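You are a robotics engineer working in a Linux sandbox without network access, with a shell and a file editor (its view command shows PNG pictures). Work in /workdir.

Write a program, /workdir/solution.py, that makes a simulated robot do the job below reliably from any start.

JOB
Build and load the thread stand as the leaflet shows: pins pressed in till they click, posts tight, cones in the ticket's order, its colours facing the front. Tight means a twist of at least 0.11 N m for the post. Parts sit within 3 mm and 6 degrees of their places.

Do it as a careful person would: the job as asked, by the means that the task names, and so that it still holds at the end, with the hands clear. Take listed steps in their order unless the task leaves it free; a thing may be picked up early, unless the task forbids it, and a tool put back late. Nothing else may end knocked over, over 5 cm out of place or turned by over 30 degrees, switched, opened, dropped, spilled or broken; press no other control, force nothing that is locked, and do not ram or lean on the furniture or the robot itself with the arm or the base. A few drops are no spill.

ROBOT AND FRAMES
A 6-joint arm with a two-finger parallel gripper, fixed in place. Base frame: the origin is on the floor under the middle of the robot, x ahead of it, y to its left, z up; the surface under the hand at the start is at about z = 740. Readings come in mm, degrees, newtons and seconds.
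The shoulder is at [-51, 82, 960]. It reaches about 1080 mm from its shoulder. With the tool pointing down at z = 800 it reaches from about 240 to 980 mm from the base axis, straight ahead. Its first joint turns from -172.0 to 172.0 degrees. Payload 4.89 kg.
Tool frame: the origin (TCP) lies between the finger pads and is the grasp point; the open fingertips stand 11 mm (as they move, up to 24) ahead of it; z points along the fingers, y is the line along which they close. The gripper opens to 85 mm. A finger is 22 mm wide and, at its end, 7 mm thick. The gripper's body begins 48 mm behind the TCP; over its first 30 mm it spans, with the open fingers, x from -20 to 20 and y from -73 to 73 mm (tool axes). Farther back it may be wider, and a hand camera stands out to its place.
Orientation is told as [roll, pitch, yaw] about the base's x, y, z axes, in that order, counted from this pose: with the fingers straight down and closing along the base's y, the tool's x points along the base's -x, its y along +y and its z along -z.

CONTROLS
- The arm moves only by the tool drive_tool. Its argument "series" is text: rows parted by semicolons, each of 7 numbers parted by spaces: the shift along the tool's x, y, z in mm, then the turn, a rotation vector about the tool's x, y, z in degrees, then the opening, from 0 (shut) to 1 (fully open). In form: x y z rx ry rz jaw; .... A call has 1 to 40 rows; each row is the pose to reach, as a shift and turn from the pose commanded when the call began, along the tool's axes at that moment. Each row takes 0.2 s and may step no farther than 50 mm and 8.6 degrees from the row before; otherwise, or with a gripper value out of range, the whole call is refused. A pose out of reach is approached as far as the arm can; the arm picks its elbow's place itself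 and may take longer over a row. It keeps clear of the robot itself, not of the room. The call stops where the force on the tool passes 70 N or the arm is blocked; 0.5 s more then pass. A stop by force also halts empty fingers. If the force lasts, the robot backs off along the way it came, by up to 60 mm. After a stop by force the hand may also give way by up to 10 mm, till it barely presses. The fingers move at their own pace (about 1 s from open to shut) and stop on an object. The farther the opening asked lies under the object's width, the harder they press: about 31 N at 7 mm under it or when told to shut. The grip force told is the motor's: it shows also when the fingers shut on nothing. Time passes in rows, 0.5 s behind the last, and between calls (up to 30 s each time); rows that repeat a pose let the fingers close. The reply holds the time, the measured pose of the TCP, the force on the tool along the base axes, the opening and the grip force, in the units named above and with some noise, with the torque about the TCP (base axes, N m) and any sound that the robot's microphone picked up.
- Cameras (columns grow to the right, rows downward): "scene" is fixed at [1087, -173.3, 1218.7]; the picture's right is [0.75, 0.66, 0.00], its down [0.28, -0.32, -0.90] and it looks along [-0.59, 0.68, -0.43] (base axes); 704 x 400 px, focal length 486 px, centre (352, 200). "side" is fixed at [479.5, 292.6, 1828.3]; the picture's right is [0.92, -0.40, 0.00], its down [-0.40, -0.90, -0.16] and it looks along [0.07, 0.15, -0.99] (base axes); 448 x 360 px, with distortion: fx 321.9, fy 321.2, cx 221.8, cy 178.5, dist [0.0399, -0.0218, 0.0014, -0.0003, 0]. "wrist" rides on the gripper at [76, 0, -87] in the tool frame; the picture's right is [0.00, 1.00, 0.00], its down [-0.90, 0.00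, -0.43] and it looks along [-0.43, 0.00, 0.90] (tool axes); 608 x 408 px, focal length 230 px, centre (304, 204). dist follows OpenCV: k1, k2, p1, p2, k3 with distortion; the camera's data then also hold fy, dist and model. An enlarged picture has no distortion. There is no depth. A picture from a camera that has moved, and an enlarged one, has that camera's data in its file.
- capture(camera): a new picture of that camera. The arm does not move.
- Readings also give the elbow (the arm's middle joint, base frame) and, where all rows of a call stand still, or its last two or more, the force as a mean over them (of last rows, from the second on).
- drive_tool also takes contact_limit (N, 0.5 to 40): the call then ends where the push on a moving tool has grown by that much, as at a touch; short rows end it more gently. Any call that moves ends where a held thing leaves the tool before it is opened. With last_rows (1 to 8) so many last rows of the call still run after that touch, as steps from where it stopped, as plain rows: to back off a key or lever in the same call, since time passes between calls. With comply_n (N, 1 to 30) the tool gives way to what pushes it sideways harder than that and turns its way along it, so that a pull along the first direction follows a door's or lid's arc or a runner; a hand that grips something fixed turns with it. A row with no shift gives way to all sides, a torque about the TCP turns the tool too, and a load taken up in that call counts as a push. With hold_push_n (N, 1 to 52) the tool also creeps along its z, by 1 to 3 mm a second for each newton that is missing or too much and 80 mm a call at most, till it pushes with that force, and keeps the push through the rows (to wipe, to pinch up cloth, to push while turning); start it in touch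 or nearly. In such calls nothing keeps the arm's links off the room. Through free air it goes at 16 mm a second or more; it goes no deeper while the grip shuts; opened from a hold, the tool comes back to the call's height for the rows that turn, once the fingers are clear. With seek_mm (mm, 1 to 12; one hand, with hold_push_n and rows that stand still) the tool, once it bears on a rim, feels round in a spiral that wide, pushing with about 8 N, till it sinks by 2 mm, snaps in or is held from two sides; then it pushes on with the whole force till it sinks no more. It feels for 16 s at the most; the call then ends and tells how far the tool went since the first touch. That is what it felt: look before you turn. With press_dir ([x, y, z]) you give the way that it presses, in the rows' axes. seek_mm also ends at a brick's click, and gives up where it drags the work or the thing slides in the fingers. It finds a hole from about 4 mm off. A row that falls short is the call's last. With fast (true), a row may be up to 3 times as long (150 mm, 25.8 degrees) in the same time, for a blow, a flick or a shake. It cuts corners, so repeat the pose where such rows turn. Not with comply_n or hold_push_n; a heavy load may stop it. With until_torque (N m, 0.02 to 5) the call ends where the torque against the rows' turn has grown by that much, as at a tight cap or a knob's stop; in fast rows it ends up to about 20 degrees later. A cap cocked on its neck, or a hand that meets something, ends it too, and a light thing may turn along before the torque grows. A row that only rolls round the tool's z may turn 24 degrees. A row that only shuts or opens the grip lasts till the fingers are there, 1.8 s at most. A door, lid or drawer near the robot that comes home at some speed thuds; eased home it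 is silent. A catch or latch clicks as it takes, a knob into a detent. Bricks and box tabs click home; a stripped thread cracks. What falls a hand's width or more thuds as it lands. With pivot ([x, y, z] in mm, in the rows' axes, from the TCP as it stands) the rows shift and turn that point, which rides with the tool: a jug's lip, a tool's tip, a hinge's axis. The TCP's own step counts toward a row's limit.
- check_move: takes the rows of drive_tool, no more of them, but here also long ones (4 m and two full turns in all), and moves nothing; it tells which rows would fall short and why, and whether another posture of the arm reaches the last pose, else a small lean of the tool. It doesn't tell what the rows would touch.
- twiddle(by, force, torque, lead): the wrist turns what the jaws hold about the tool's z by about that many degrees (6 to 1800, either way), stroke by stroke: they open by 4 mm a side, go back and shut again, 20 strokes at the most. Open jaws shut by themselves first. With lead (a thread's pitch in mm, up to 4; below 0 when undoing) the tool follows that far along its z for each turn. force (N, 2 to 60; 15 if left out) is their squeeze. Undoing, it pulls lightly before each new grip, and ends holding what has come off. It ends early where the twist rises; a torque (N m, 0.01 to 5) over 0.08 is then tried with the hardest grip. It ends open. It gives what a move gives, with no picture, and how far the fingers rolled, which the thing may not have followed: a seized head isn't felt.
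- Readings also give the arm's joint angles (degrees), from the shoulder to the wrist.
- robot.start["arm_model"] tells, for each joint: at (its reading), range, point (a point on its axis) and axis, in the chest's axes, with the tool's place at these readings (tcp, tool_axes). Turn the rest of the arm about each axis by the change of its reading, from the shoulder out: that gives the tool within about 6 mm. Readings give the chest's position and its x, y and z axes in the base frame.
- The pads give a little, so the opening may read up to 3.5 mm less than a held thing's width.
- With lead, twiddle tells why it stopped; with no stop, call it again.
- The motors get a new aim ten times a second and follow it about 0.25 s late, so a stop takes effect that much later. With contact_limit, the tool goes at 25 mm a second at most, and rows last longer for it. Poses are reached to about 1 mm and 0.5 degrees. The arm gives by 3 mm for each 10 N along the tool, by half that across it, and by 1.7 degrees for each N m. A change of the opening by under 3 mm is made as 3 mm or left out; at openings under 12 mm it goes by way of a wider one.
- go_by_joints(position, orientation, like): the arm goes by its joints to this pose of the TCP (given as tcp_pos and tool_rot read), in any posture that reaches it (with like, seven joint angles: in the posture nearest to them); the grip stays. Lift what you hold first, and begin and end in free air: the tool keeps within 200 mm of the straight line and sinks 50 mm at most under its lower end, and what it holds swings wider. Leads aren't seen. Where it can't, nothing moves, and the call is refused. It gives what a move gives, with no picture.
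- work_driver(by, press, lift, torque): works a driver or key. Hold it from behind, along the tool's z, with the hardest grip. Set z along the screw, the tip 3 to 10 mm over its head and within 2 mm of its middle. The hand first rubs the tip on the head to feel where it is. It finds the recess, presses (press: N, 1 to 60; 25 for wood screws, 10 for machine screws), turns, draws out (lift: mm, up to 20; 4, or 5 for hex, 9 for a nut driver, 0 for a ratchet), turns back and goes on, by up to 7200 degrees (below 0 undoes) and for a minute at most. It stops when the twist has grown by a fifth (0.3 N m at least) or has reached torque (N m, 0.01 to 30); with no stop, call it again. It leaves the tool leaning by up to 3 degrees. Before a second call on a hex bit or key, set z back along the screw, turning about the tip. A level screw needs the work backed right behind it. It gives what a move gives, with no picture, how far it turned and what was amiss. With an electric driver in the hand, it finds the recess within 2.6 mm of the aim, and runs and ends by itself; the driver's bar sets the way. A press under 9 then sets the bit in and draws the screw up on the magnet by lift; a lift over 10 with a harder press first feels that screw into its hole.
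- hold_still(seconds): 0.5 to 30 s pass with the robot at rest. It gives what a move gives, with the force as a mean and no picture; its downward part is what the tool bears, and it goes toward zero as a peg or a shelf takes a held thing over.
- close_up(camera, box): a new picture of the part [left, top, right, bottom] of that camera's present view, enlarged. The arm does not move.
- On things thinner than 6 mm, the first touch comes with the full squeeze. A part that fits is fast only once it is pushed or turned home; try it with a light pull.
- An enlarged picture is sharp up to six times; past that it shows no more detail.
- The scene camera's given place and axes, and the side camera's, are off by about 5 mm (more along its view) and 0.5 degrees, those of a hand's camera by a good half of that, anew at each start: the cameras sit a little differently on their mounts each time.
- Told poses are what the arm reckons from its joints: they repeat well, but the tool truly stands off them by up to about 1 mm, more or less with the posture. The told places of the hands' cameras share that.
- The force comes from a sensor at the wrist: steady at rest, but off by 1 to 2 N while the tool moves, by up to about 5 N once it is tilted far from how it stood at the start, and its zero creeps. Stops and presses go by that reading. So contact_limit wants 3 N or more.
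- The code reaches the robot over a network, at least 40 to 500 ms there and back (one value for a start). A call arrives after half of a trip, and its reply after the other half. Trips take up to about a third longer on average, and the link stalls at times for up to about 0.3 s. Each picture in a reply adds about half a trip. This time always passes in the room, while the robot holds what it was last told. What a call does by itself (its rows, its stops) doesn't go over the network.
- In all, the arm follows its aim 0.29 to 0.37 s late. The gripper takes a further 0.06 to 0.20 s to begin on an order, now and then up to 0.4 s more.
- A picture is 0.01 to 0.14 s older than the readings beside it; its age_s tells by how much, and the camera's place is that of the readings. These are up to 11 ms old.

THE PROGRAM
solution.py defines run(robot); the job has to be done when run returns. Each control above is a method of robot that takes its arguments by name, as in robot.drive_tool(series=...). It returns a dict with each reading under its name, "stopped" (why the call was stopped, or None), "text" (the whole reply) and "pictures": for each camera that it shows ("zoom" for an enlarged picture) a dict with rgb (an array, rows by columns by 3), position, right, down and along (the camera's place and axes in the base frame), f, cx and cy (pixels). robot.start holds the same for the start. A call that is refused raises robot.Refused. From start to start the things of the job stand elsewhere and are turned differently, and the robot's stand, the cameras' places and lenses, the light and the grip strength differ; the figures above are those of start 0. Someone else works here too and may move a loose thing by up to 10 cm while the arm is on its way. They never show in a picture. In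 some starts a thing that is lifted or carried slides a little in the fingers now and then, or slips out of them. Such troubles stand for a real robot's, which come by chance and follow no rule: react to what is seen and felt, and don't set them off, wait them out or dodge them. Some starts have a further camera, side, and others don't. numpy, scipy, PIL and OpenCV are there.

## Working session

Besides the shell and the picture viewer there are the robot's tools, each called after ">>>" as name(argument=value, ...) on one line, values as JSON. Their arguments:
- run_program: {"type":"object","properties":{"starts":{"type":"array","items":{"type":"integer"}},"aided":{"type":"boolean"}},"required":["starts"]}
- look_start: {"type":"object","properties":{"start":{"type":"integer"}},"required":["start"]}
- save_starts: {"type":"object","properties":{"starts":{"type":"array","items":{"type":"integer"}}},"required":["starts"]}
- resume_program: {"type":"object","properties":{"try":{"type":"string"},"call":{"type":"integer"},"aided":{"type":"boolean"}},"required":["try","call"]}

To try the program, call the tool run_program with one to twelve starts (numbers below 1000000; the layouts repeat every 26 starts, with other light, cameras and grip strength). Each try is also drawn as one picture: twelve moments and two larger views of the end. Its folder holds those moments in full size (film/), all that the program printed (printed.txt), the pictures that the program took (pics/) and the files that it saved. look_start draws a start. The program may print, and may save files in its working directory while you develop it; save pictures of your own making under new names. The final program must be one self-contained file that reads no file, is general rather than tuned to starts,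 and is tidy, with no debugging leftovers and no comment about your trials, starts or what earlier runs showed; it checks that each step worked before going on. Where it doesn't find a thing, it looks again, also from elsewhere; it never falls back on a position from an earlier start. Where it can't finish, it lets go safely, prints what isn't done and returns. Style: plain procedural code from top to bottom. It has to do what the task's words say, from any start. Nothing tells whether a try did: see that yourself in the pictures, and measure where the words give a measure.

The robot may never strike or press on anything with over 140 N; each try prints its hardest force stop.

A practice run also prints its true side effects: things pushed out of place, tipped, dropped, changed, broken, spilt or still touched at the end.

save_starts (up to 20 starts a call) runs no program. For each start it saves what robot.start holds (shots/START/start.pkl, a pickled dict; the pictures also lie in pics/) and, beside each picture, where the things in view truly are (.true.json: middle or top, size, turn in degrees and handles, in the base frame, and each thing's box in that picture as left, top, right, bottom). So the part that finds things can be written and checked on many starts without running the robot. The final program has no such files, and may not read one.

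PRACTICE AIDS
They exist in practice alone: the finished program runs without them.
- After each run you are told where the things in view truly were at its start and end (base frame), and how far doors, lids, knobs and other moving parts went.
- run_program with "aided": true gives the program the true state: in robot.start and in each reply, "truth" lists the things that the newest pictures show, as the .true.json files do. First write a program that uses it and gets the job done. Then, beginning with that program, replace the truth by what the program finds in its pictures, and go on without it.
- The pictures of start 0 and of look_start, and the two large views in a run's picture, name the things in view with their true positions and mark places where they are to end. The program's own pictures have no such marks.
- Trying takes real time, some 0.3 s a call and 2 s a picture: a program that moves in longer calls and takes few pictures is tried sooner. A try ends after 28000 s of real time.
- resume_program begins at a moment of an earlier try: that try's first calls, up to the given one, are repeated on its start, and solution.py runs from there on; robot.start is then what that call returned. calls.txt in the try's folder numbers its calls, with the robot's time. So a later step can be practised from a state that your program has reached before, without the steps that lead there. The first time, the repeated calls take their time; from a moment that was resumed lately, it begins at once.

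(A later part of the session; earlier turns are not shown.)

```bash
cd /workdir && cat src/g_lost.py; for s in 110 115; do echo == $s; ls runs/048_start$s/pics | grep png | sort -V | tr '\n' ' ' | tail -c 1500; echo; done
```

```text
# ---------------------------------------------------------------- finding a part that has fallen

UNSURE = 0.4
UPRIGHT_EDGES = {"pin": pin_edges, "post": post_edges, "seat": seat_edges, "cone": cone_edges, "rail": rail_edges,
                 "ticket": racked_ticket_edges}


def ramp(value, low, high):
    return np.clip((value - low) / (high - low), 0, 1)


def scale_of(pic):
    """Pixels to the millimetre, near the table."""
    return 0.9 * pic["f"] / (pic["eye"][2, 3] - TABLE)


def cover(pic, solids):
    """The pixels that these solids take up; each comes with the pose of its thing."""
    mask = np.zeros_like(pic["clear"])
    for pose, (place, half, _) in solids:
        corners = project(pic, apply(pose @ place, brick(half[0], half[1], -half[2], half[2])))
        cv2.fillConvexPoly(mask, cv2.convexHull(np.clip(corners, -9999, 9999).astype(np.int32)), 1)
    return mask


def off_leaflet(pic):
    return 1 - cover(pic, [(pose_of(thing), solid) for thing in state.things if thing["kind"] == "leaflet" for solid in SOLIDS["leaflet"][:2]])


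def tint_of(pic):
    return cv2.GaussianBlur(pic["log"], (0, 0), 1.2) - state.table


def hue_match(tint, colour):
    hues, own = tint[..., ::2] - tint[..., 1:2], colour[::2] - colour[1]
    share = hues @ own / (own @ own)
    return ramp(share, 0.3, 0.6) * ramp(np.linalg.norm(hues - share[..., None] * own, axis=-1) / np.linalg.norm(own), 0.5, 0.3)


def likeness(pic, part):
    """How much each pixel looks like this part, from 0 to 1."""
    tint = tint_of(pic)
    light, red, blue = tint.mean(-1), tint[..., 0] - tint[..., 1], tint[..., 2] - tint[..., 1]
    steel = ramp(blue, 0.02, 0.05) * ramp(blue, 0.16, 0.12) * ramp(np.abs(red), 0.12, 0.08) * ramp(light, 0.42, 0.3) * ramp(light, -0.9, -0.7)
    if part["kind"] == "pin":
        return steel
    if part["kind"] == "post":
        wide, narrow = (cv2.getStructuringElement(cv2.MORPH_ELLIPSE, (2 * int(mm * scale_of(pic)) + 1,) * 2) for mm in (6.5, 4))
        return np.maximum(steel, cv2.dilate(ramp(cv2.morphologyEx(light, cv2.MORPH_TOPHAT, wide), 0.2, 0.4), narrow))
    if part["kind"] == "seat":
        return ramp(light, -0.3, -0.5) * ramp(np.ptp(tint, axis=-1), 0.25, 0.15)
    if part["kind"] == "rail":
        return ramp(blue, 0.15, 0.3) * ramp(red, 0.02, 0.08)
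    if part["kind"] == "cone":
        return hue_match(tint, part["colour"])
    base = cover(pic, [(base_pose(), SOLIDS["base"][0])])
    paper, back = ramp(tint.min(-1), 0.1, 0.25) * (1 - (1 - UNSURE) * base), ramp(red - blue, 0.04, 0.07) * ramp(red, 0.14, 0.1)
    return np.max([paper, back, ramp(np.ptp(tint, axis=-1), 0.2, 0.35) * ~is_wood(tint)], axis=0) * off_leaflet(pic)


def add_matte(pic, part):
    """Notes where the picture may show the part; behind the hand and the known things that is unsure."""
    known = cover(pic, [(pose_of(thing), solid) for thing in state.things
                        for solid in SOLIDS[thing["kind"]][thing["kind"] in ("base", "holder", "leaflet", "stand"):]])
    matte = likeness(pic, part).astype(np.float32)
    pic["matte"] = np.where(pic["clear"] < 0.5, UNSURE, np.where(known > 0.5, np.minimum(matte, UNSURE), matte))


def read_matte(pic, pixels, blur):
    return np.nan_to_num(sample(cv2.GaussianBlur(pic["matte"], (0, 0), blur * scale_of(pic)), pixels), nan=UNSURE)


def add_grain(pic):
    """Notes which way the picture's edges run, as a doubled angle; faint edges count like strong ones."""
    smooth = cv2.GaussianBlur(pic["log"], (0, 0), 1.0)
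    slope = cv2.Sobel(smooth, -1, 1, 0) + 1j * cv2.Sobel(smooth, -1, 0, 1)
    square = (slope ** 2).sum(-1)
    field = cv2.GaussianBlur(np.dstack([square.real, square.imag, (np.abs(slope) ** 2).sum(-1)]), (0, 0), 1.2)
    pic["grain"] = field[..., :2] / (field[..., 2:] + np.median(field[..., 2])) * pic["clear"][..., None]


def alignment(pics, model, pose, offsets=np.zeros((1, 3))):
    """How well the pictures' edges run along the model's, for each offset from this pose."""
    total = 0
    for pic in pics:
        points, _, normals, _ = lay_out(pic, model, pose)
        doubled = np.column_stack([normals[:, 0] ** 2 - normals[:, 1] ** 2, 2 * normals.prod(1)])
        total += np.nan_to_num((sample(pic["grain"], project(pic, apply(pose, points + offsets[:, None]))) * doubled).sum(-1)).mean(1)
    return total / len(pics)


def scatter(poses, kind, mm, count):
    """Random poses that move a part by about mm from these; the first stays as it is."""
    poses = poses[np.arange(count) % len(poses)].copy()
    size = state.dice.random((count, 1)) ** 0.5
    size[0] = 0
    half = np.ptp(np.vstack(PIECES[kind]), axis=0) / 2
    angles = mm / np.array([half[1:].max(), half[::2].max(), np.inf if kind in ROUND else half[:2].max()])
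    poses[:, :3, :3] = poses[:, :3, :3] @ Rotation.from_rotvec(size * state.dice.normal(0, angles, (count, 3))).as_matrix()
    poses[:, :3, 3] += size * state.dice.normal(0, mm, (count, 3))
    return poses


def placed(poses, points):
    return points @ poses[:, :3, :3].transpose(0, 2, 1) + poses[:, None, :3, 3]


def chords(places, kind, count):
    """Random poses amid these places, with the part's length along the line between two of them."""
    a, b = places[state.dice.integers(len(places), size=(2, count))] + state.dice.normal(0, 2, (2, count, 3))
    across = np.cross(b - a, state.dice.normal(0, 1, (count, 3)))
    axes = np.stack([b - a, across, np.cross(b - a, across)], -1)
    poses = np.tile(np.eye(4), (count, 1, 1))
    poses[:, :3, :3] = np.roll(axes / np.linalg.norm(axes, axis=1, keepdims=True), -(kind in ROUND), -1)
    poses[:, :3, 3] = (a + b) / 2
    return poses


def body_points(kind):
    """Points spread through a part, about its middle."""
    lengths = [np.ptp(piece, axis=0).max() for piece in PIECES[kind]]
    points = []
    for piece, length in zip(PIECES[kind], lengths):
        count = 4 + int(36 * length / sum(lengths))
        a, b = piece[state.dice.integers(len(piece), size=(2, count))]
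        points.append(0.9 * (a + (b - a) * state.dice.random((count, 1))) + 0.1 * piece.mean(0))
    return np.vstack(points) - MIDDLES[kind]


def climb(poses, kind, worth):
    """(worth, pose) of the best pose that a random search reaches from these."""
    for mm, count in ((1, len(poses)), (8, 4000), (5, 3000), (3, 2000), (2, 2000)):
        poses = scatter(poses, kind, mm, count)
        scores = worth(poses)
        poses = poses[np.argsort(-scores)[:count // 100]]
    return scores.max(), poses[0]


def sight_lines(pic, poses):
    """The direction to the camera, in the axes of each of these poses."""
    sight = np.einsum("ni,nij->nj", pic["eye"][:3, 3] - poses[:, :3, 3], poses[:, :3, :3])
    return sight / np.linalg.norm(sight, axis=1, keepdims=True)


def rough_poses(pics, kind, around, reach):
    """Poses of the part's middle that cover most of its mattes."""
    def covered(poses):
        points = placed(poses, body)
        return sum(np.linalg.norm(sight_lines(pic, poses) / body.std(0), axis=1) * (read_matte(pic, project(pic, points), 1.5).mean(1) - 0.45)
                   for pic in pics) - 1e9 * (points[..., 2].min(1) < TABLE - 6)

    ticks = np.arange(-reach, reach, 4.0)
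    places = np.stack(np.meshgrid(around[0] + ticks, around[1] + ticks, TABLE + np.arange(4, 195 if kind == "rail" else 130, 4.0)), -1)
    scores = np.prod([read_matte(pic, project(pic, places), 2) + 0.1 for pic in pics], axis=0)
    places = places.reshape(-1, 3)[np.argsort(-scores.ravel())[:8000]]
    places = places[gap_to_all(places) > 1]
    body = body_points(kind)
    found = []
    while len(places) > 3 and len(found) < 6:
        near = np.linalg.norm(places - places[0], axis=1) < 15 + 0.5 * np.ptp(body, axis=0).max()
        found.append(climb(chords(places[near][:2500 if kind == "rail" else 600], kind, 10000), kind, covered))
        places = places[~near]
    return [pose for _, pose in sorted(found, key=lambda option: -option[0])[:3]]


def settle(pics, kind, pose):
    """Brings a pose of the part's middle to where its outline fits best and it rests on something. Gives (score, pose of its foot)."""
    to_foot = shift(*-MIDDLES[kind])
    model, spheres = moved_model(lambda eye: silhouette(kind, eye), to_foot), beads_at(to_foot, PART_BEADS[kind])
    for mm in (6, 5, 4, 3, 2, 2, 1.5, 1, 1, 0.7, 0.5):
        poses = scatter(pose[None], kind, mm, 300)
        width, scores = np.clip(mm, 1.0, 3.0), 0
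        for pic in pics:
            points, _, normals, contrast = lay_out(pic, model, pose)
            pixels, step = project(pic, placed(poses, points)), normals * scale_of(pic)
            inside, outside = read_matte(pic, np.array([pixels + (width + 1) * step, pixels - (width + 1) * step]), width / 2)
            image = cv2.GaussianBlur(pic["log"], (0, 0), max(0.8, width / 4 * scale_of(pic)))
            scores += (inside - outside + 0.5 * agreement(image, pixels, step, contrast, width / 2)).mean(1) / len(pics)
        scores -= 0.5 * (kind == "rail") * np.abs(poses[:, 2, 1:3]).min(1)
        tipped = (poses[:, 2, 2] < 0.98) | (kind not in ROUND)
        room = (gap_to_all(placed(poses, spheres[:, :3]), most=30.0) - spheres[:, 3]).min(1)
        best = np.argmax(scores - tipped * (0.03 * np.clip(-room, 0, 10) + 0.006 * (poses[:, 2, 3] - pose[2, 3])))
        pose = poses[best]
    score = scores[best] - 0.03 * tipped[best] - 0.02 * min(max(room[best], -room[best] * tipped[best]), 15)
    return (score + alignment(pics, model, pose)[0]) / 2, pose @ to_foot


def face_rail(pics, pose):
    """A rail's outline leaves two faces for its eyelets: takes the one where they shine, or else the hidden one."""
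    def shine(option):
        rings = np.vstack([ring(4, 12.5, EITHER, 8, x)[:, :3] for x in HOLES])
        steps = [np.nan_to_num(np.subtract(*sample(pic["log"], project(pic, apply(option, [rings, rings + [15, 0, 0]])))))
                 for pic in pics if unit(apply(inverse(option), pic["eye"][:3, 3]))[2] > 0.25]
        return sum(np.percentile(step[:, 1], 60) - 0.15 for step in steps)

    return max((pose @ shift(x, 0, 6) @ turn(x=flip) @ shift(z=-6) for x in sorted(range(-12, 13, 2), key=abs) for flip in (0, 180)), key=shine)


def face_ticket(pics, pose):
    """A ticket's outline leaves four ways for its print: takes the one that reads right, or else one that hides it."""
    def reads(option):
        return sum(in_order(patch_colours(pic, option)) - 0.3 for pic in pics if unit(apply(inverse(option), pic["eye"][:3, 3]))[1] < -0.25)

    return max((pose @ shift(z=24) @ turn(*half) @ shift(z=-24) for half in np.vstack([np.zeros(3), 180 * np.eye(3)])),
               key=lambda option: reads(option) + 0.01 * option[2, 2])


def stand_upright(pics, kind, pose):
    """Fits the edges of the part standing upright about here. Gives (score, pose)."""
    pose = shift(*apply(pose, MIDDLES[kind]) - MIDDLES[kind]) @ turn(z=heading(pose[:2, 0]))
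    pose = refine(pics, UPRIGHT_EDGES[kind], pose, (5, 5, 5, 0, 0, 0 if kind in ROUND else 2), 3.0)
    return np.mean([match(pic, UPRIGHT_EDGES[kind], pose) for pic in pics]), pose


def standing_posts(pics, around, reach):
    """An upright post mirrors what is round it, so it is sought by its edges alone."""
    def model(eye):
        return np.vstack([silhouette("post", eye), ring(10.8, 149, EITHER)])

    found = []
    tiles, ticks = np.arange(-(reach // 60), reach // 60 + 1) * 60, np.arange(-30, 30, 1.5)
    offsets = np.array([(x, y, 0) for x in ticks for y in ticks])
    for x, y, z in itertools.product(tiles, tiles, (0, 4, 20, 25)):
        pose = shift(around[0] + x, around[1] + y, TABLE + z)
        scores = alignment(pics, model, pose, offsets)
        pose = pose @ shift(*offsets[scores.argmax()])
        gaps = gap_to_all(apply(pose, [(0, 0, 0), (0, 0, 30), (0, 0, 100)]))
        if gaps[0] < 3 < gaps[1:].min():
            found.append((scores.max(), pose))
    return found


def colour_rows(pic):
    """Where a picture shows the ticket's four colours in a row: places along the lines of sight to the row's ends."""
    firsts, lasts = (cv2.connectedComponentsWithStats(np.uint8(hue > 0.5))[3][1:] for hue in pic["hues"][::3])
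    for row in (np.linspace(a, b, 4) for a in firsts for b in lasts if 10 < np.linalg.norm(a - b) / scale_of(pic) < 80):
        if all(hue[round(y), round(x)] > 0.5 for hue, (x, y) in zip(pic["hues"], row)):
            rays = np.column_stack([(row[::3] - pic["centre"]) / pic["f"], np.ones(2)]) @ pic["eye"][:3, :3].T
            yield np.vstack([pic["eye"][:3, 3] + np.outer((TABLE + np.arange(0, 110, 2) - pic["eye"][2, 3]) / ray[2], ray) for ray in rays])


def printed_tickets(pics):
    """The ticket may be as pale as what is behind it, so it is also sought by its print alone."""
    inner = np.array([(x, -1, z) for x in (-4, 4) for z in (-6, 0, 7.5)])
    outer = np.array([(x, -1, z) for x in (-3, 3) for z in (-11, 12.5)] + [(-9, -1, 0), (9, -1, 0)])

    def shown(poses):
        steps = [[np.nan_to_num(sample(hue, project(pic, placed(poses, np.vstack([inner, outer]) + (x, 0, 0))))) @ np.repeat([1, -1], 6) / 6
                  for hue, x in zip(pic["hues"], PATCHES)] for pic in pics]
        return sum(ramp(-sight_lines(pic, poses)[:, 1], 0.05, 0.25) * (np.mean(step, axis=0) - 0.1) for pic, step in zip(pics, steps))

    def model(eye):
        return np.vstack([silhouette("ticket", eye)] + [print_edges(eye)] * bool(unit(eye)[1] < -0.15))

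    found = []
    for pic in pics:
        pic["hues"] = [np.float32(hue_match(tint_of(pic), colour) * off_leaflet(pic)) for colour in state.order]
    for places in itertools.islice((places for pic in pics for places in colour_rows(pic)), 8):
        pose = climb(chords(places, "ticket", 30000), "ticket", shown)[1] @ shift(*-MIDDLES["ticket"])
        pose = refine(pics, model, pose, (5, 5, 5, 10, 10, 10), 2.5)
        scores = [match(pic, print_edges, pose) for pic in pics if unit(apply(inverse(pose), pic["eye"][:3, 3]))[1] < -0.2]
        if max(scores, default=0) > 0.55:
            found.append((max(scores) + 0.2 * sum(scores), pose))
    return found


def best_pose(pics, part, around, reach):
    """(score, pose) of what looks most like the part within reach of this point."""
    kind = part["kind"]
    for pic in pics:
        add_matte(pic, part)
        add_grain(pic)
    found = [settle(pics, kind, pose @ turn(x=flip)) for pose in rough_poses(pics, kind, around, reach)
             for flip in (0, 180 if kind in ROUND else 90)]
    found += standing_posts(pics, around, reach) if kind == "post" else printed_tickets(pics) if kind == "ticket" else []
    dbg("found", kind, *[f"{s:.2f}{dbg_err(kind, p)}" for s, p in sorted(found, key=lambda f: -f[0])[:3]])  #D
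    score, pose = max(found, key=lambda option: option[0], default=(0, None))
    if score > 0 and kind not in ROUND:
        pose = face_rail(pics, pose) if kind == "rail" else face_ticket(pics, pose)
    return score, pose


def views(point, size):
    """Close pictures of what lies within size of this point, from four sides."""
    pics = []
    for u, v in ((0, -190), (190, -30), (0, 70), (-190, -30)):
        eye = point + base_pose()[:3, :3] @ (u, v, 0)
        hover(hand_pose((*eye[:2], 1000), base_yaw()) @ shift(x=-CAMERA[0, 3]))
        pics.append(close_picture(point, size))
    return pics


def confirm(part, point):
    """The part's pose, if it lies about this point."""
    kind = part["kind"]
    size = MIDDLES[kind].max() + (185 if kind == "rail" else 35)
    pics = views(point, size)
    score, pose = best_pose(pics, part, point, size)
    dbg_tag("confirm", kind=kind, part=part, where=point, size=size)  #D
    if score < (0.6 if kind == "ticket" else 0.47):
        return None
    if tilt_of(pose) < {"pin": 4, "post": 4, "ticket": 0}.get(kind, 12):
        upright_score, upright = stand_upright(pics, kind, pose)
        dbg("upright", upright_score, upright[2, 3], dbg_err(kind, upright))  #D
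        if upright_score > 0.55:
            return upright
    return pose


def find_lost():
    """Searches for the lost part, first round where it was last, then all over the bench."""
    part = state.lost
    kind, last = part["kind"], np.r_[apply(part["pose"], MIDDLES[part["kind"]])[:2], TABLE + 25]
    pics = [look_down(point, base_yaw()) for point in (last, base_pose()[:3, 3])]
    check_base(pics[1])
    take_stock(pics, [other for other in LOOSE if other != kind])
    farther = [apply(base_pose(), (u, v, 0)) for u in (-440, -220, 0, 200, 400) for v in (-140, 90)]
    for point in [last] + sorted(farther, key=lambda point: np.linalg.norm(point - last)):
        score, pose = best_pose(views(point, 170), part, point, 170)
        dbg_tag("search", kind=kind, part=part, where=point, size=170)  #D
        pose = confirm(part, apply(pose, MIDDLES[kind])) if score > 0.35 else None
        if pose is not None:
            state.things.append(dict(part, pose=pose))
            state.lost = None
            return state.things[-1]
    raise Failure(f"the {kind} that fell was not found")
== 110
000_scene.png 000_side.png 000_wrist.png 004_wrist.png 008_wrist.png 010_wrist.png 013_wrist.png 015_wrist.png 018_wrist.png 020_wrist.png 024_zoom.png 027_zoom.png 031_zoom.png 033_zoom.png 038_zoom.png 042_zoom.png 046_zoom.png 050_zoom.png 054_wrist.png 058_zoom.png 069_wrist.png 070_zoom.png 080_wrist.png 085_zoom.png 094_wrist.png 095_zoom.png 106_wrist.png 109_zoom.png 119_wrist.png 120_zoom.png 129_wrist.png 133_zoom.png 142_wrist.png 143_zoom.png 152_wrist.png 156_zoom.png 165_wrist.png 182_wrist.png 186_zoom.png 193_wrist.png 211_wrist.png 214_zoom.png 223_wrist.png 229_wrist.png 233_zoom.png 241_wrist.png 247_wrist.png 251_zoom.png 259_wrist.png 266_wrist.png 269_zoom.png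 277_wrist.png 284_wrist.png 287_zoom.png 290_wrist.png 293_zoom.png 296_wrist.png 299_zoom.png 303_wrist.png 305_wrist.png 308_zoom.png 310_zoom.png 312_zoom.png 314_zoom.png 316_zoom.png 318_zoom.png 320_zoom.png 323_zoom.png 325_zoom.png 327_zoom.png 329_zoom.png 331_zoom.png 333_zoom.png 335_zoom.png 337_zoom.png 339_zoom.png 341_zoom.png 343_zoom.png 345_zoom.png 348_zoom.png 350_zoom.png 352_zoom.png 354_zoom.png 356_zoom.png 358_zoom.png 360_zoom.png 362_zoom.png 364_zoom.png 366_zoom.png 369_zoom.png 371_zoom.png 373_zoom.png 375_zoom.png 377_zoom.png 379_zoom.png 381_zoom.png 383_zoom.png 385_zoom.png 387_zoom.png 389_zoom.png 391_zoom.png 394_zoom.png 396_zoom.png 398_zoom.png 
== 115
_zoom.png 506_zoom.png 508_zoom.png 510_zoom.png 512_zoom.png 514_zoom.png 516_zoom.png 518_zoom.png 521_zoom.png 523_zoom.png 525_zoom.png 534_wrist.png 536_wrist.png 539_zoom.png 541_zoom.png 543_zoom.png 545_zoom.png 547_zoom.png 549_zoom.png 551_zoom.png 554_zoom.png 556_zoom.png 558_zoom.png 560_zoom.png 562_zoom.png 571_wrist.png 573_wrist.png 576_zoom.png 578_zoom.png 580_zoom.png 582_zoom.png 585_zoom.png 587_zoom.png 589_zoom.png 591_zoom.png 593_zoom.png 595_zoom.png 597_zoom.png 599_zoom.png 601_zoom.png 603_zoom.png 605_zoom.png 607_zoom.png 616_wrist.png 618_wrist.png 621_zoom.png 623_zoom.png 625_zoom.png 627_zoom.png 629_zoom.png 631_zoom.png 633_zoom.png 635_zoom.png 637_zoom.png 639_zoom.png 641_zoom.png 643_zoom.png 645_zoom.png 647_zoom.png 649_zoom.png 651_zoom.png 661_wrist.png 663_wrist.png 666_zoom.png 668_zoom.png 670_zoom.png 672_zoom.png 674_zoom.png 676_zoom.png 678_zoom.png 680_zoom.png 682_zoom.png 684_zoom.png 686_zoom.png 688_zoom.png 690_zoom.png 693_zoom.png 695_zoom.png 697_zoom.png 699_zoom.png 701_zoom.png 703_zoom.png 705_zoom.png 707_zoom.png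 709_zoom.png 711_zoom.png 713_zoom.png 715_zoom.png 717_zoom.png 719_zoom.png 721_zoom.png 723_zoom.png 725_zoom.png 727_zoom.png 729_zoom.png 732_zoom.png 734_zoom.png 736_zoom.png 738_zoom.png 740_zoom.png 742_zoom.png 744_zoom.png 746_zoom.png 748_zoom.png 751_zoom.png 753_zoom.png 755_zoom.png 757_zoom.png 759_zoom.png 761_zoom.png 763_zoom.png 765_zoom.png 767_zoom.png 769_zoom.png 771_zoom.png 
```

View /workdir/runs/048_start115/film.png

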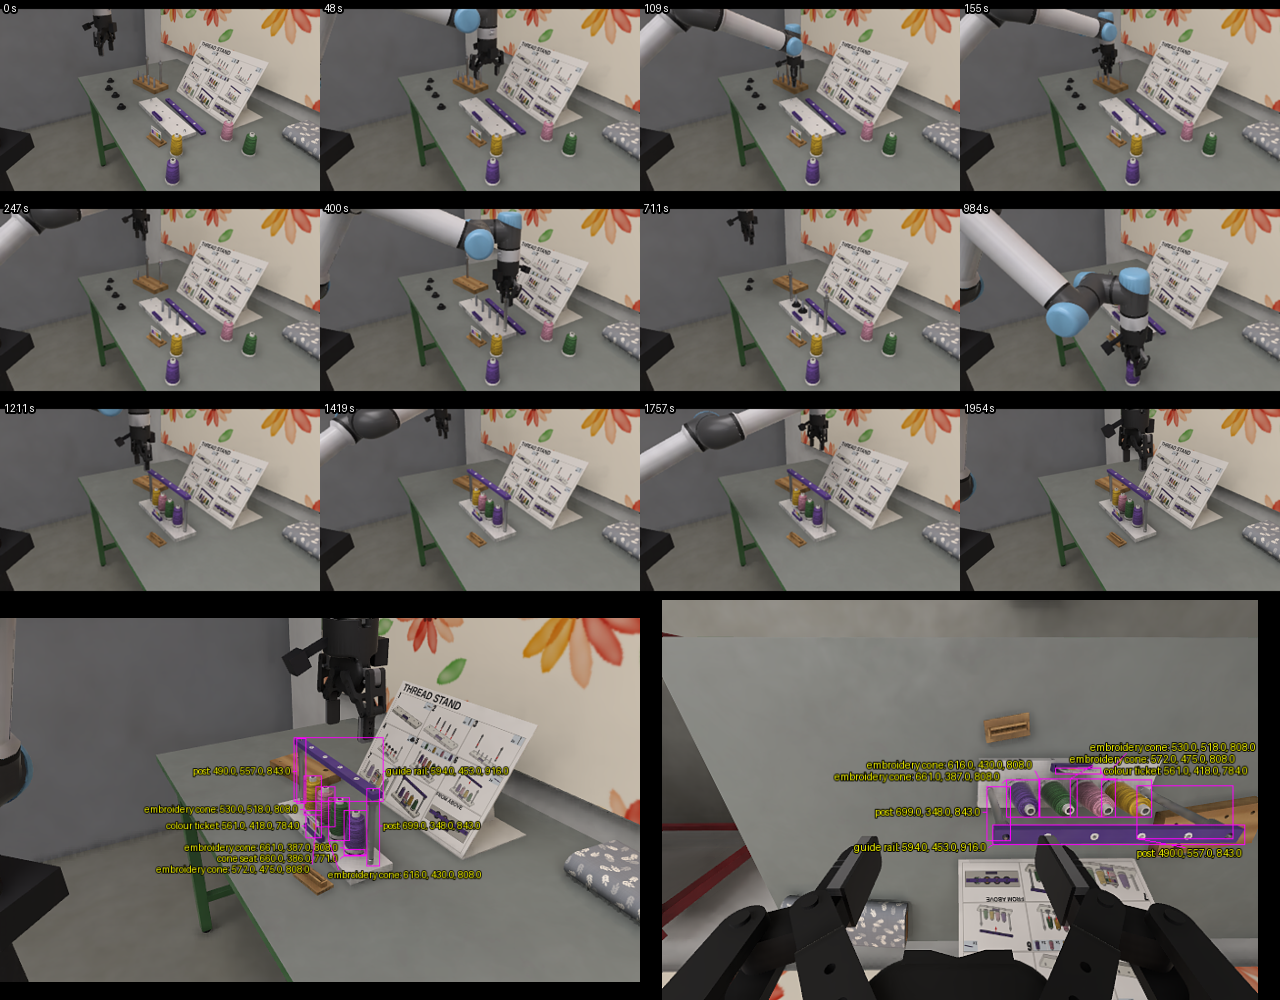

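View /workdir/runs/048_start110/film.png

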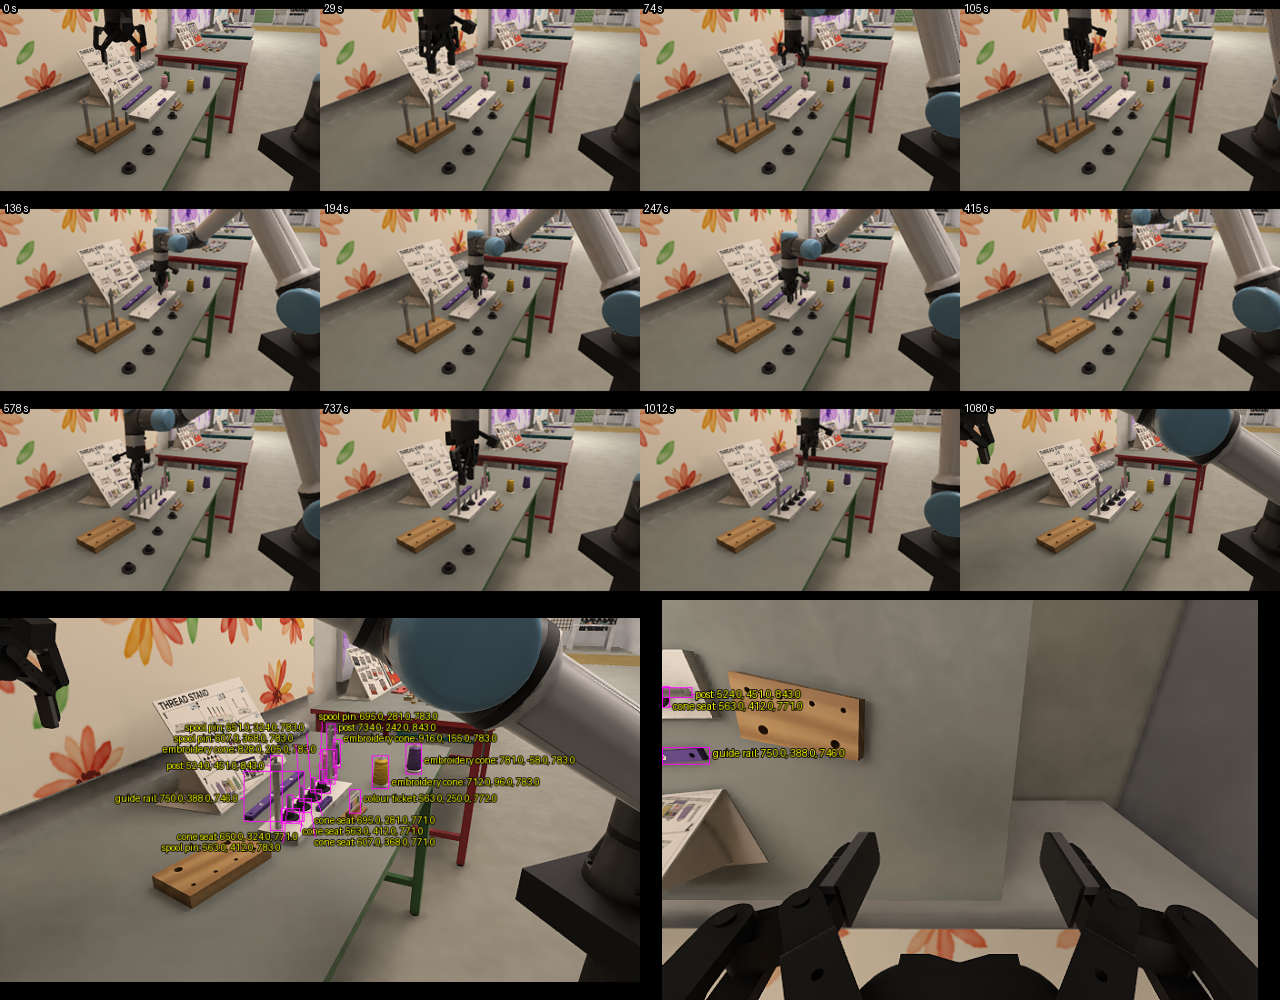

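```bash
cd /workdir && cat m.py; cat dev/lg.py; ls runs/048_start115/pics | grep png | sort -V | tr '\n' ' ' | head -c 1500; echo; d=runs/048_start110/pics; python3 m.py /tmp/a.png 3 0.8 $d/284_wrist.png $d/287_zoom.png $d/290_wrist.png $d/293_zoom.png $d/296_wrist.png $d/299_zoom.png $d/303_wrist.png $d/308_zoom.png $d/310_zoom.png
```

```text
import sys, cv2, numpy as np
# usage: m.py out cols scale files...
out, cols, sc = sys.argv[1], int(sys.argv[2]), float(sys.argv[3])
ims=[cv2.imread(f) for f in sys.argv[4:]]
H=max(i.shape[0] for i in ims); W=max(i.shape[1] for i in ims)
o=[]
for f,i in zip(sys.argv[4:],ims):
    c=np.zeros((H,W,3),np.uint8); c[:i.shape[0],:i.shape[1]]=i
    c=cv2.resize(c,None,fx=sc,fy=sc,interpolation=cv2.INTER_AREA)
    cv2.putText(c,f.split('/')[-1][:-4],(3,14),0,0.45,(0,255,255),1); o.append(c)
while len(o)%cols: o.append(o[0]*0)
cv2.imwrite(out,np.vstack([np.hstack(o[i:i+cols]) for i in range(0,len(o),cols)]))
import sys; sys.path.insert(0,'/workdir/dev')
from off import *
def load(run):
    d=glob.glob(W+'runs/'+run+'*')[0] if not os.path.isdir(run) else run
    L=pickle.load(open(d+'/log.pkl','rb'))
    fs={int(os.path.basename(f)[:3] if os.path.basename(f)[3]=='_' else os.path.basename(f)[:4]):f for f in glob.glob(d+'/pics/*.png') if not os.path.basename(f).startswith('000')}
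    ks=sorted(fs); pn=[n for n,c,a,r in L['notes'] if c in('capture','close_up')]
    m=dict(zip(pn,ks))
    for e in L['pics']: e['file']=fs[m[e['n']]]; e['run']=os.path.basename(d)
    return L
def picof(g,e):
    p=g['develop'](shot(e['file']),e['mount']); g['cover_hand'](p,e['width']); return p
def allsrc():
    g=src(*[os.path.basename(f)[:-3] for f in sorted(glob.glob(W+'src/[a-y]*.py'))]); g['state'].shoulder=960.; return g
000_scene.png 000_side.png 000_wrist.png 003_wrist.png 008_wrist.png 010_wrist.png 013_wrist.png 015_wrist.png 018_wrist.png 020_wrist.png 024_zoom.png 027_zoom.png 030_zoom.png 033_zoom.png 037_zoom.png 041_zoom.png 045_zoom.png 049_zoom.png 053_wrist.png 057_zoom.png 068_wrist.png 069_zoom.png 080_wrist.png 084_zoom.png 093_wrist.png 094_zoom.png 105_wrist.png 108_zoom.png 118_wrist.png 119_zoom.png 129_wrist.png 132_zoom.png 141_wrist.png 142_zoom.png 152_wrist.png 155_zoom.png 164_wrist.png 182_wrist.png 186_zoom.png 193_wrist.png 211_wrist.png 214_zoom.png 223_wrist.png 229_wrist.png 233_zoom.png 241_wrist.png 248_wrist.png 251_zoom.png 254_wrist.png 257_zoom.png 266_wrist.png 272_wrist.png 275_zoom.png 284_wrist.png 290_wrist.png 293_zoom.png 296_wrist.png 300_zoom.png 308_wrist.png 314_wrist.png 318_zoom.png 326_wrist.png 332_wrist.png 335_zoom.png 344_wrist.png 350_wrist.png 353_zoom.png 362_wrist.png 368_wrist.png 371_wrist.png 374_wrist.png 383_wrist.png 389_wrist.png 392_zoom.png 399_wrist.png 416_zoom.png 420_wrist.png 422_wrist.png 425_zoom.png 427_zoom.png 429_zoom.png 431_zoom.png 434_zoom.png 436_zoom.png 438_zoom.png 440_zoom.png 442_zoom.png 444_zoom.png 446_zoom.png 448_zoom.png 450_zoom.png 452_zoom.png 454_zoom.png 456_zoom.png 458_zoom.png 461_zoom.png 463_zoom.png 466_zoom.png 468_zoom.png 470_zoom.png 472_zoom.png 474_zoom.png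 476_zoom.png 478_zoom.png 480_zoom.png 482_zoom.png 484_zoom.png 486_zoom.png 489_zoom.png 491_zoom.png 493_zoom.png 495_zoom.p
```

View /tmp/a.png

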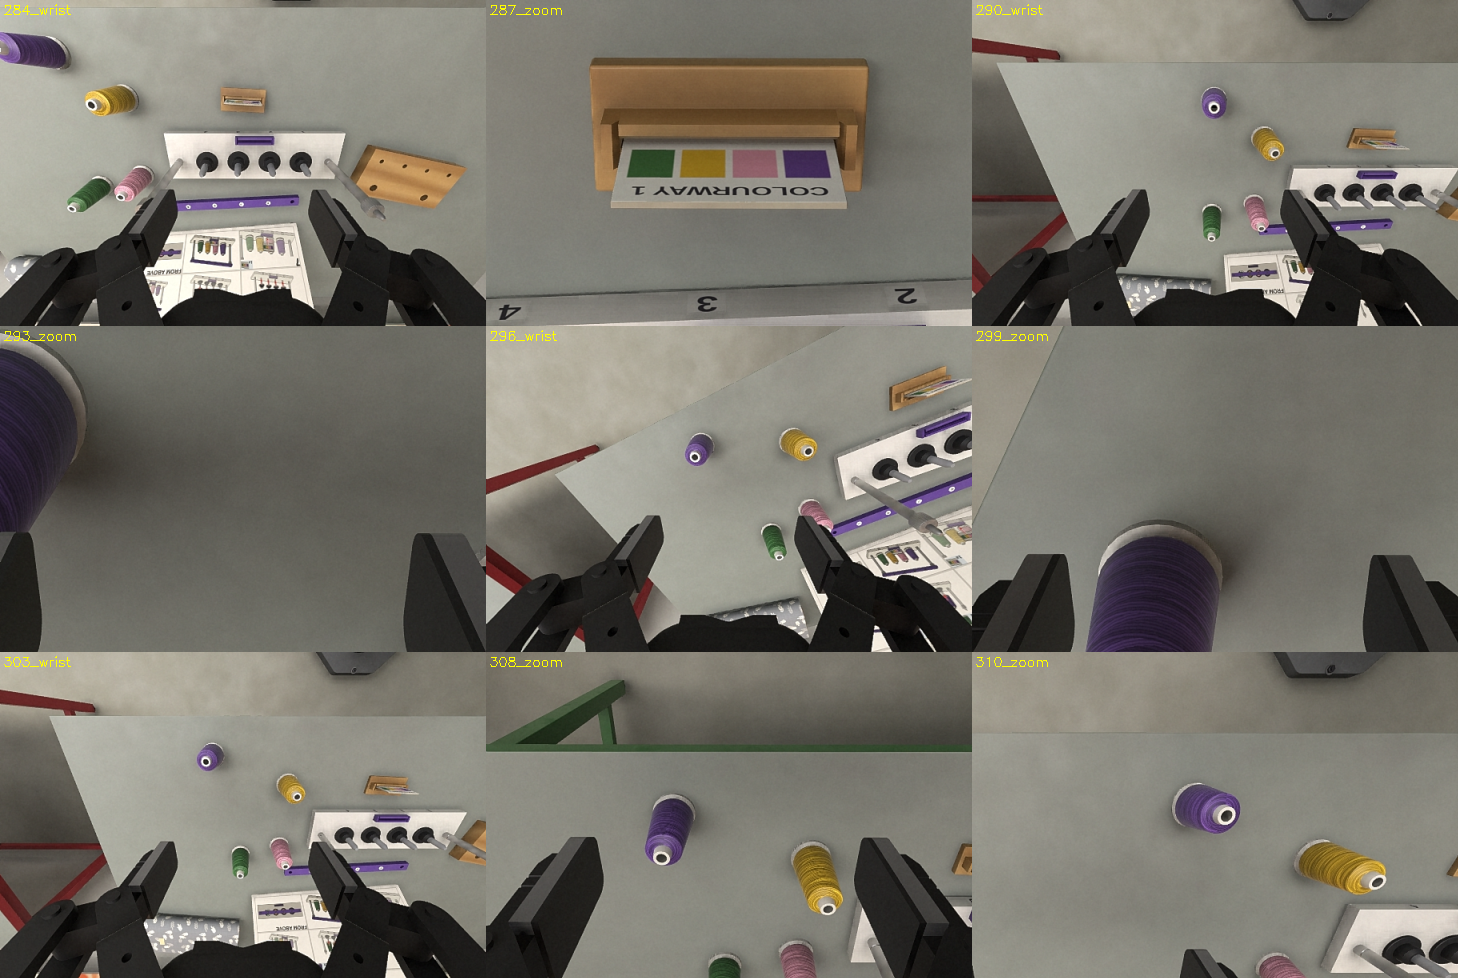

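```bash
cd /workdir && d=runs/048_start115/pics; python3 m.py /tmp/a.png 3 0.8 $d/284_wrist.png $d/290_wrist.png $d/293_zoom.png $d/296_wrist.png $d/300_zoom.png $d/314_wrist.png $d/368_wrist.png $d/392_zoom.png $d/416_zoom.png; cat src/a_core.py | sed -n 1,225p
```

```text
"""Builds and loads the thread stand: pins, posts, cone seats, cones, guide rail, ticket."""
import itertools
from types import SimpleNamespace

import cv2
import numpy as np
from scipy.optimize import least_squares, linear_sum_assignment
from scipy.spatial.transform import Rotation

TABLE = 740.0

# What the program knows: the robot's last reply and aim, the camera's mount, the things.
state = SimpleNamespace()


class Trouble(Exception):
    """A step did not work out, but may be tried again."""


class Failure(Exception):
    """The job cannot be finished."""


# ---------------------------------------------------------------- poses (4 x 4, mm)

def shift(x=0.0, y=0.0, z=0.0):
    pose = np.eye(4)
    pose[:3, 3] = x, y, z
    return pose


def turn(x=0.0, y=0.0, z=0.0):
    pose = np.eye(4)
    pose[:3, :3] = Rotation.from_rotvec([x, y, z], degrees=True).as_matrix()
    return pose


def twist(six):
    return shift(*six[:3]) @ turn(*six[3:])


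def untwist(pose):
    return np.r_[pose[:3, 3], Rotation.from_matrix(pose[:3, :3]).as_rotvec(degrees=True)]


def inverse(pose):
    return np.linalg.inv(pose)


def apply(pose, points):
    return np.asarray(points, float) @ pose[:3, :3].T + pose[:3, 3]


def heading(vector):
    return np.degrees(np.arctan2(vector[1], vector[0]))


def wrap(angle):
    return (angle + 180) % 360 - 180


def apart(a, b):
    return np.hypot(*(a[:2, 3] - b[:2, 3]))


def tilt_of(pose):
    return np.degrees(np.arccos(np.clip(pose[2, 2], -1, 1)))


def unit(vector):
    return vector / max(np.linalg.norm(vector), 1e-9)


# ---------------------------------------------------------------- pictures

def develop(shot, mount):
    told = shift(*shot["position"])
    told[:3, :3] = np.column_stack([shot["right"], shot["down"], shot["along"]])
    return dict(told=told, eye=told @ mount, f=shot["f"], centre=np.array([shot["cx"], shot["cy"]]) - 0.5,
                log=np.log(shot["rgb"].astype(np.float32) + 20), clear=np.ones(shot["rgb"].shape[:2], np.float32))


def project(pic, points):
    local = apply(inverse(pic["eye"]), points)
    return pic["centre"] + pic["f"] * local[..., :2] / np.maximum(local[..., 2:], 1.0)


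def sample(image, pixels):
    """The image at these pixels; NaN outside of it."""
    grid = pixels.reshape(-1, pixels.shape[-2], 2).astype(np.float32)
    values = np.concatenate([cv2.remap(image, grid[i:i + 30000], None, cv2.INTER_LINEAR, borderValue=(np.nan,) * 3)
                             for i in range(0, len(grid), 30000)])
    return values.reshape(pixels.shape[:-1] + image.shape[2:])


# ---------------------------------------------------------------- edge models
# A model is an array of edge samples: point, tangent, and by how much the log colour
# on the tangent's left (the inside of a ring or outline) exceeds that on its right.
# A contrast of zero stands for an edge of either sense, as on shiny metal.

def edge_rows(points, tangents, contrast):
    return np.hstack([points, np.broadcast_to(tangents, points.shape), np.broadcast_to(contrast, points.shape)])


def line(a, b, contrast, count=8):
    a, b = np.array(a, float), np.array(b, float)
    return edge_rows(a + np.outer((np.arange(count) + 0.5) / count, b - a), (b - a) / np.linalg.norm(b - a), contrast)


def ring(radius, z, contrast, count=20, x=0.0, y=0.0, facing=0.0, span=360.0):
    a = np.radians(facing + span * ((np.arange(count) + 0.5) / count - 0.5))
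    points = np.column_stack([x + radius * np.cos(a), y + radius * np.sin(a), 0 * a + z])
    return edge_rows(points, np.column_stack([-np.sin(a), np.cos(a), 0 * a]), contrast)


def flanks(eye, r0, z0, r1, z1, contrast, count=8, x=0.0, y=0.0):
    """The two sides of an upright round body, as seen from eye."""
    facing = np.arctan2(eye[1] - y, eye[0] - x)
    level = r0 + (r1 - r0) * (eye[2] - z0) / (z1 - z0)
    spread = np.arccos(np.clip(level / max(np.hypot(eye[0] - x, eye[1] - y), 1.0), -0.9, 0.9))
    ends = [[(x + r * np.cos(a), y + r * np.sin(a), z) for r, z in ((r0, z0), (r1, z1))]
            for a in (facing + spread, facing - spread)]
    return np.vstack([line(*ends[0], contrast, count), line(*ends[1][::-1], contrast, count)])


def outline(eye, x0, x1, y0, y1, top, foot, contrast, pitch=10.0):
    """A box's outline: sides that face the eye count at the height foot, the others at top."""
    sides = [((x0, y0), (x1, y0), eye[1] < y0), ((x1, y0), (x1, y1), eye[0] > x1),
             ((x1, y1), (x0, y1), eye[1] > y1), ((x0, y1), (x0, y0), eye[0] < x0)]
    return np.vstack([line((*a, foot if near else top), (*b, foot if near else top), contrast,
                           int(np.clip(np.hypot(b[0] - a[0], b[1] - a[1]) / pitch, 6, 16))) for a, b, near in sides])


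def moved_model(model, pose):
    """The model of a thing that stands at this pose in another frame."""
    def edges(eye):
        rows = model(apply(inverse(pose), eye))
        return np.hstack([apply(pose, rows[:, :3]), rows[:, 3:6] @ pose[:3, :3].T, rows[:, 6:]])
    return edges


def lay_out(pic, model, pose):
    """A model's points, their pixels, the edges' normals in the picture, and the contrasts."""
    rows = model(apply(inverse(pose), pic["eye"][:3, 3]))
    pixels = project(pic, apply(pose, rows[:, :3]))
    along = project(pic, apply(pose, rows[:, :3] + 0.1 * rows[:, 3:6])) - pixels
    normals = along[:, ::-1] * [1, -1] / np.maximum(np.linalg.norm(along, axis=1, keepdims=True), 1e-9)
    return rows[:, :3], pixels, normals, rows[:, 6:]


def strength(image, pixels, normals, contrast, width):
    """The colour step across each edge sample, as a share of the step expected."""
    step = np.nan_to_num(sample(image, pixels + width * normals) - sample(image, pixels - width * normals))
    size = (contrast ** 2).sum(-1)
    return np.where(size > 0, (step * contrast).sum(-1) / np.maximum(size, 1e-9), np.linalg.norm(step, axis=-1) / 0.2)


def agreement(image, pixels, normals, contrast, width):
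    return np.clip(strength(image, pixels, normals, contrast, width), -1, 1)


def pixel_size(pic, pose):
    return max(apply(inverse(pic["eye"]), pose[:3, 3])[2], 60.0) / pic["f"]


def search(pic, model, pose, reach, swing=0.0, step=1.0):
    """The best match among poses up to reach mm and swing degrees from this one, in its own plane."""
    width = max(1.2, step / pixel_size(pic, pose))
    image = cv2.GaussianBlur(pic["log"], (0, 0), 0.5 * width)
    ticks = np.arange(-reach, reach + step / 2, step)
    offsets = np.array([(x, y, 0) for x in ticks for y in ticks])
    extent = np.linalg.norm(lay_out(pic, model, pose)[0][:, :2], axis=1).max()
    best = (-1.0, pose)
    for angle in np.linspace(-swing, swing, 1 + 2 * int(np.ceil(np.radians(swing) * extent / step / 1.5))):
        turned = pose @ turn(z=angle)
        points, _, normals, contrast = lay_out(pic, model, turned)
        scores = agreement(image, project(pic, apply(turned, points + offsets[:, None])), normals, contrast, width).mean(1)
        if scores.max() > best[0]:
            best = (scores.max(), turned @ shift(*offsets[scores.argmax()]))
    return best[1], best[0]


def snap(pic, model, pose, reach):
    """Model points with the edge pixels found within reach mm of them, their normals and weights."""
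    points, pixels, normals, contrast = lay_out(pic, model, pose)
    half = max(2.0, reach / pixel_size(pic, pose))
    ticks = np.arange(-half, half + 0.1, 0.25)
    image = cv2.GaussianBlur(pic["log"], (0, 0), 0.8)
    slope = strength(image, pixels + ticks[:, None, None] * normals, normals, contrast, 1.0)
    peak = slope.argmax(0)
    weights = np.clip(slope.max(0) * 1.5, 0, 1) * (peak > 0) * (peak < len(ticks) - 1) * (sample(pic["clear"], pixels) > 0.5)
    return points, pixels + ticks[peak, None] * normals, normals, weights


def refine(pics, model, pose, slack, reach=1.5):
    """Fit a pose to the edges. slack: how far it may shift and turn along its own six axes."""
    slack = np.array(slack, float)
    free = np.flatnonzero(slack)
    change = np.zeros(6)

    def misfit(values):
        change[free] = values
        moved = pose @ twist(change)
        return np.concatenate([weights * ((project(pic, apply(moved, points)) - pixels) * normals).sum(1)
                               for pic, (points, pixels, normals, weights) in zip(pics, found)] + [values / slack[free]])

    for near in (reach, reach / 2, reach / 3):
        found = [snap(pic, model, pose @ twist(change), near) for pic in pics]
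        change[free] = least_squares(misfit, change[free].copy(), loss="soft_l1", f_scale=0.5).x
    return pose @ twist(change)


def match(pic, model, pose, hidden=0.3):
    """The share of a model's edges that the picture shows at this pose; hidden ones count less."""
    _, pixels, normals, contrast = lay_out(pic, model, pose)
    width = max(1.5, 0.6 / pixel_size(pic, pose))
    shown = sample(pic["clear"], pixels) > 0.5
    scores = agreement(cv2.GaussianBlur(pic["log"], (0, 0), 0.5 * width), pixels, normals, contrast, width)
    return scores[shown].sum() / (shown.sum() + hidden * (~shown).sum())


def fit(pic, model, pose, reach, swing=0.0, step=1.0, hidden=0.3):
    pose, _ = search(pic, model, pose, reach, swing, step)
    pose = refine([pic], model, pose, (5, 5, 0, 0, 0, swing), 1.5 * step)
    return pose, match(pic, model, pose, hidden)
```

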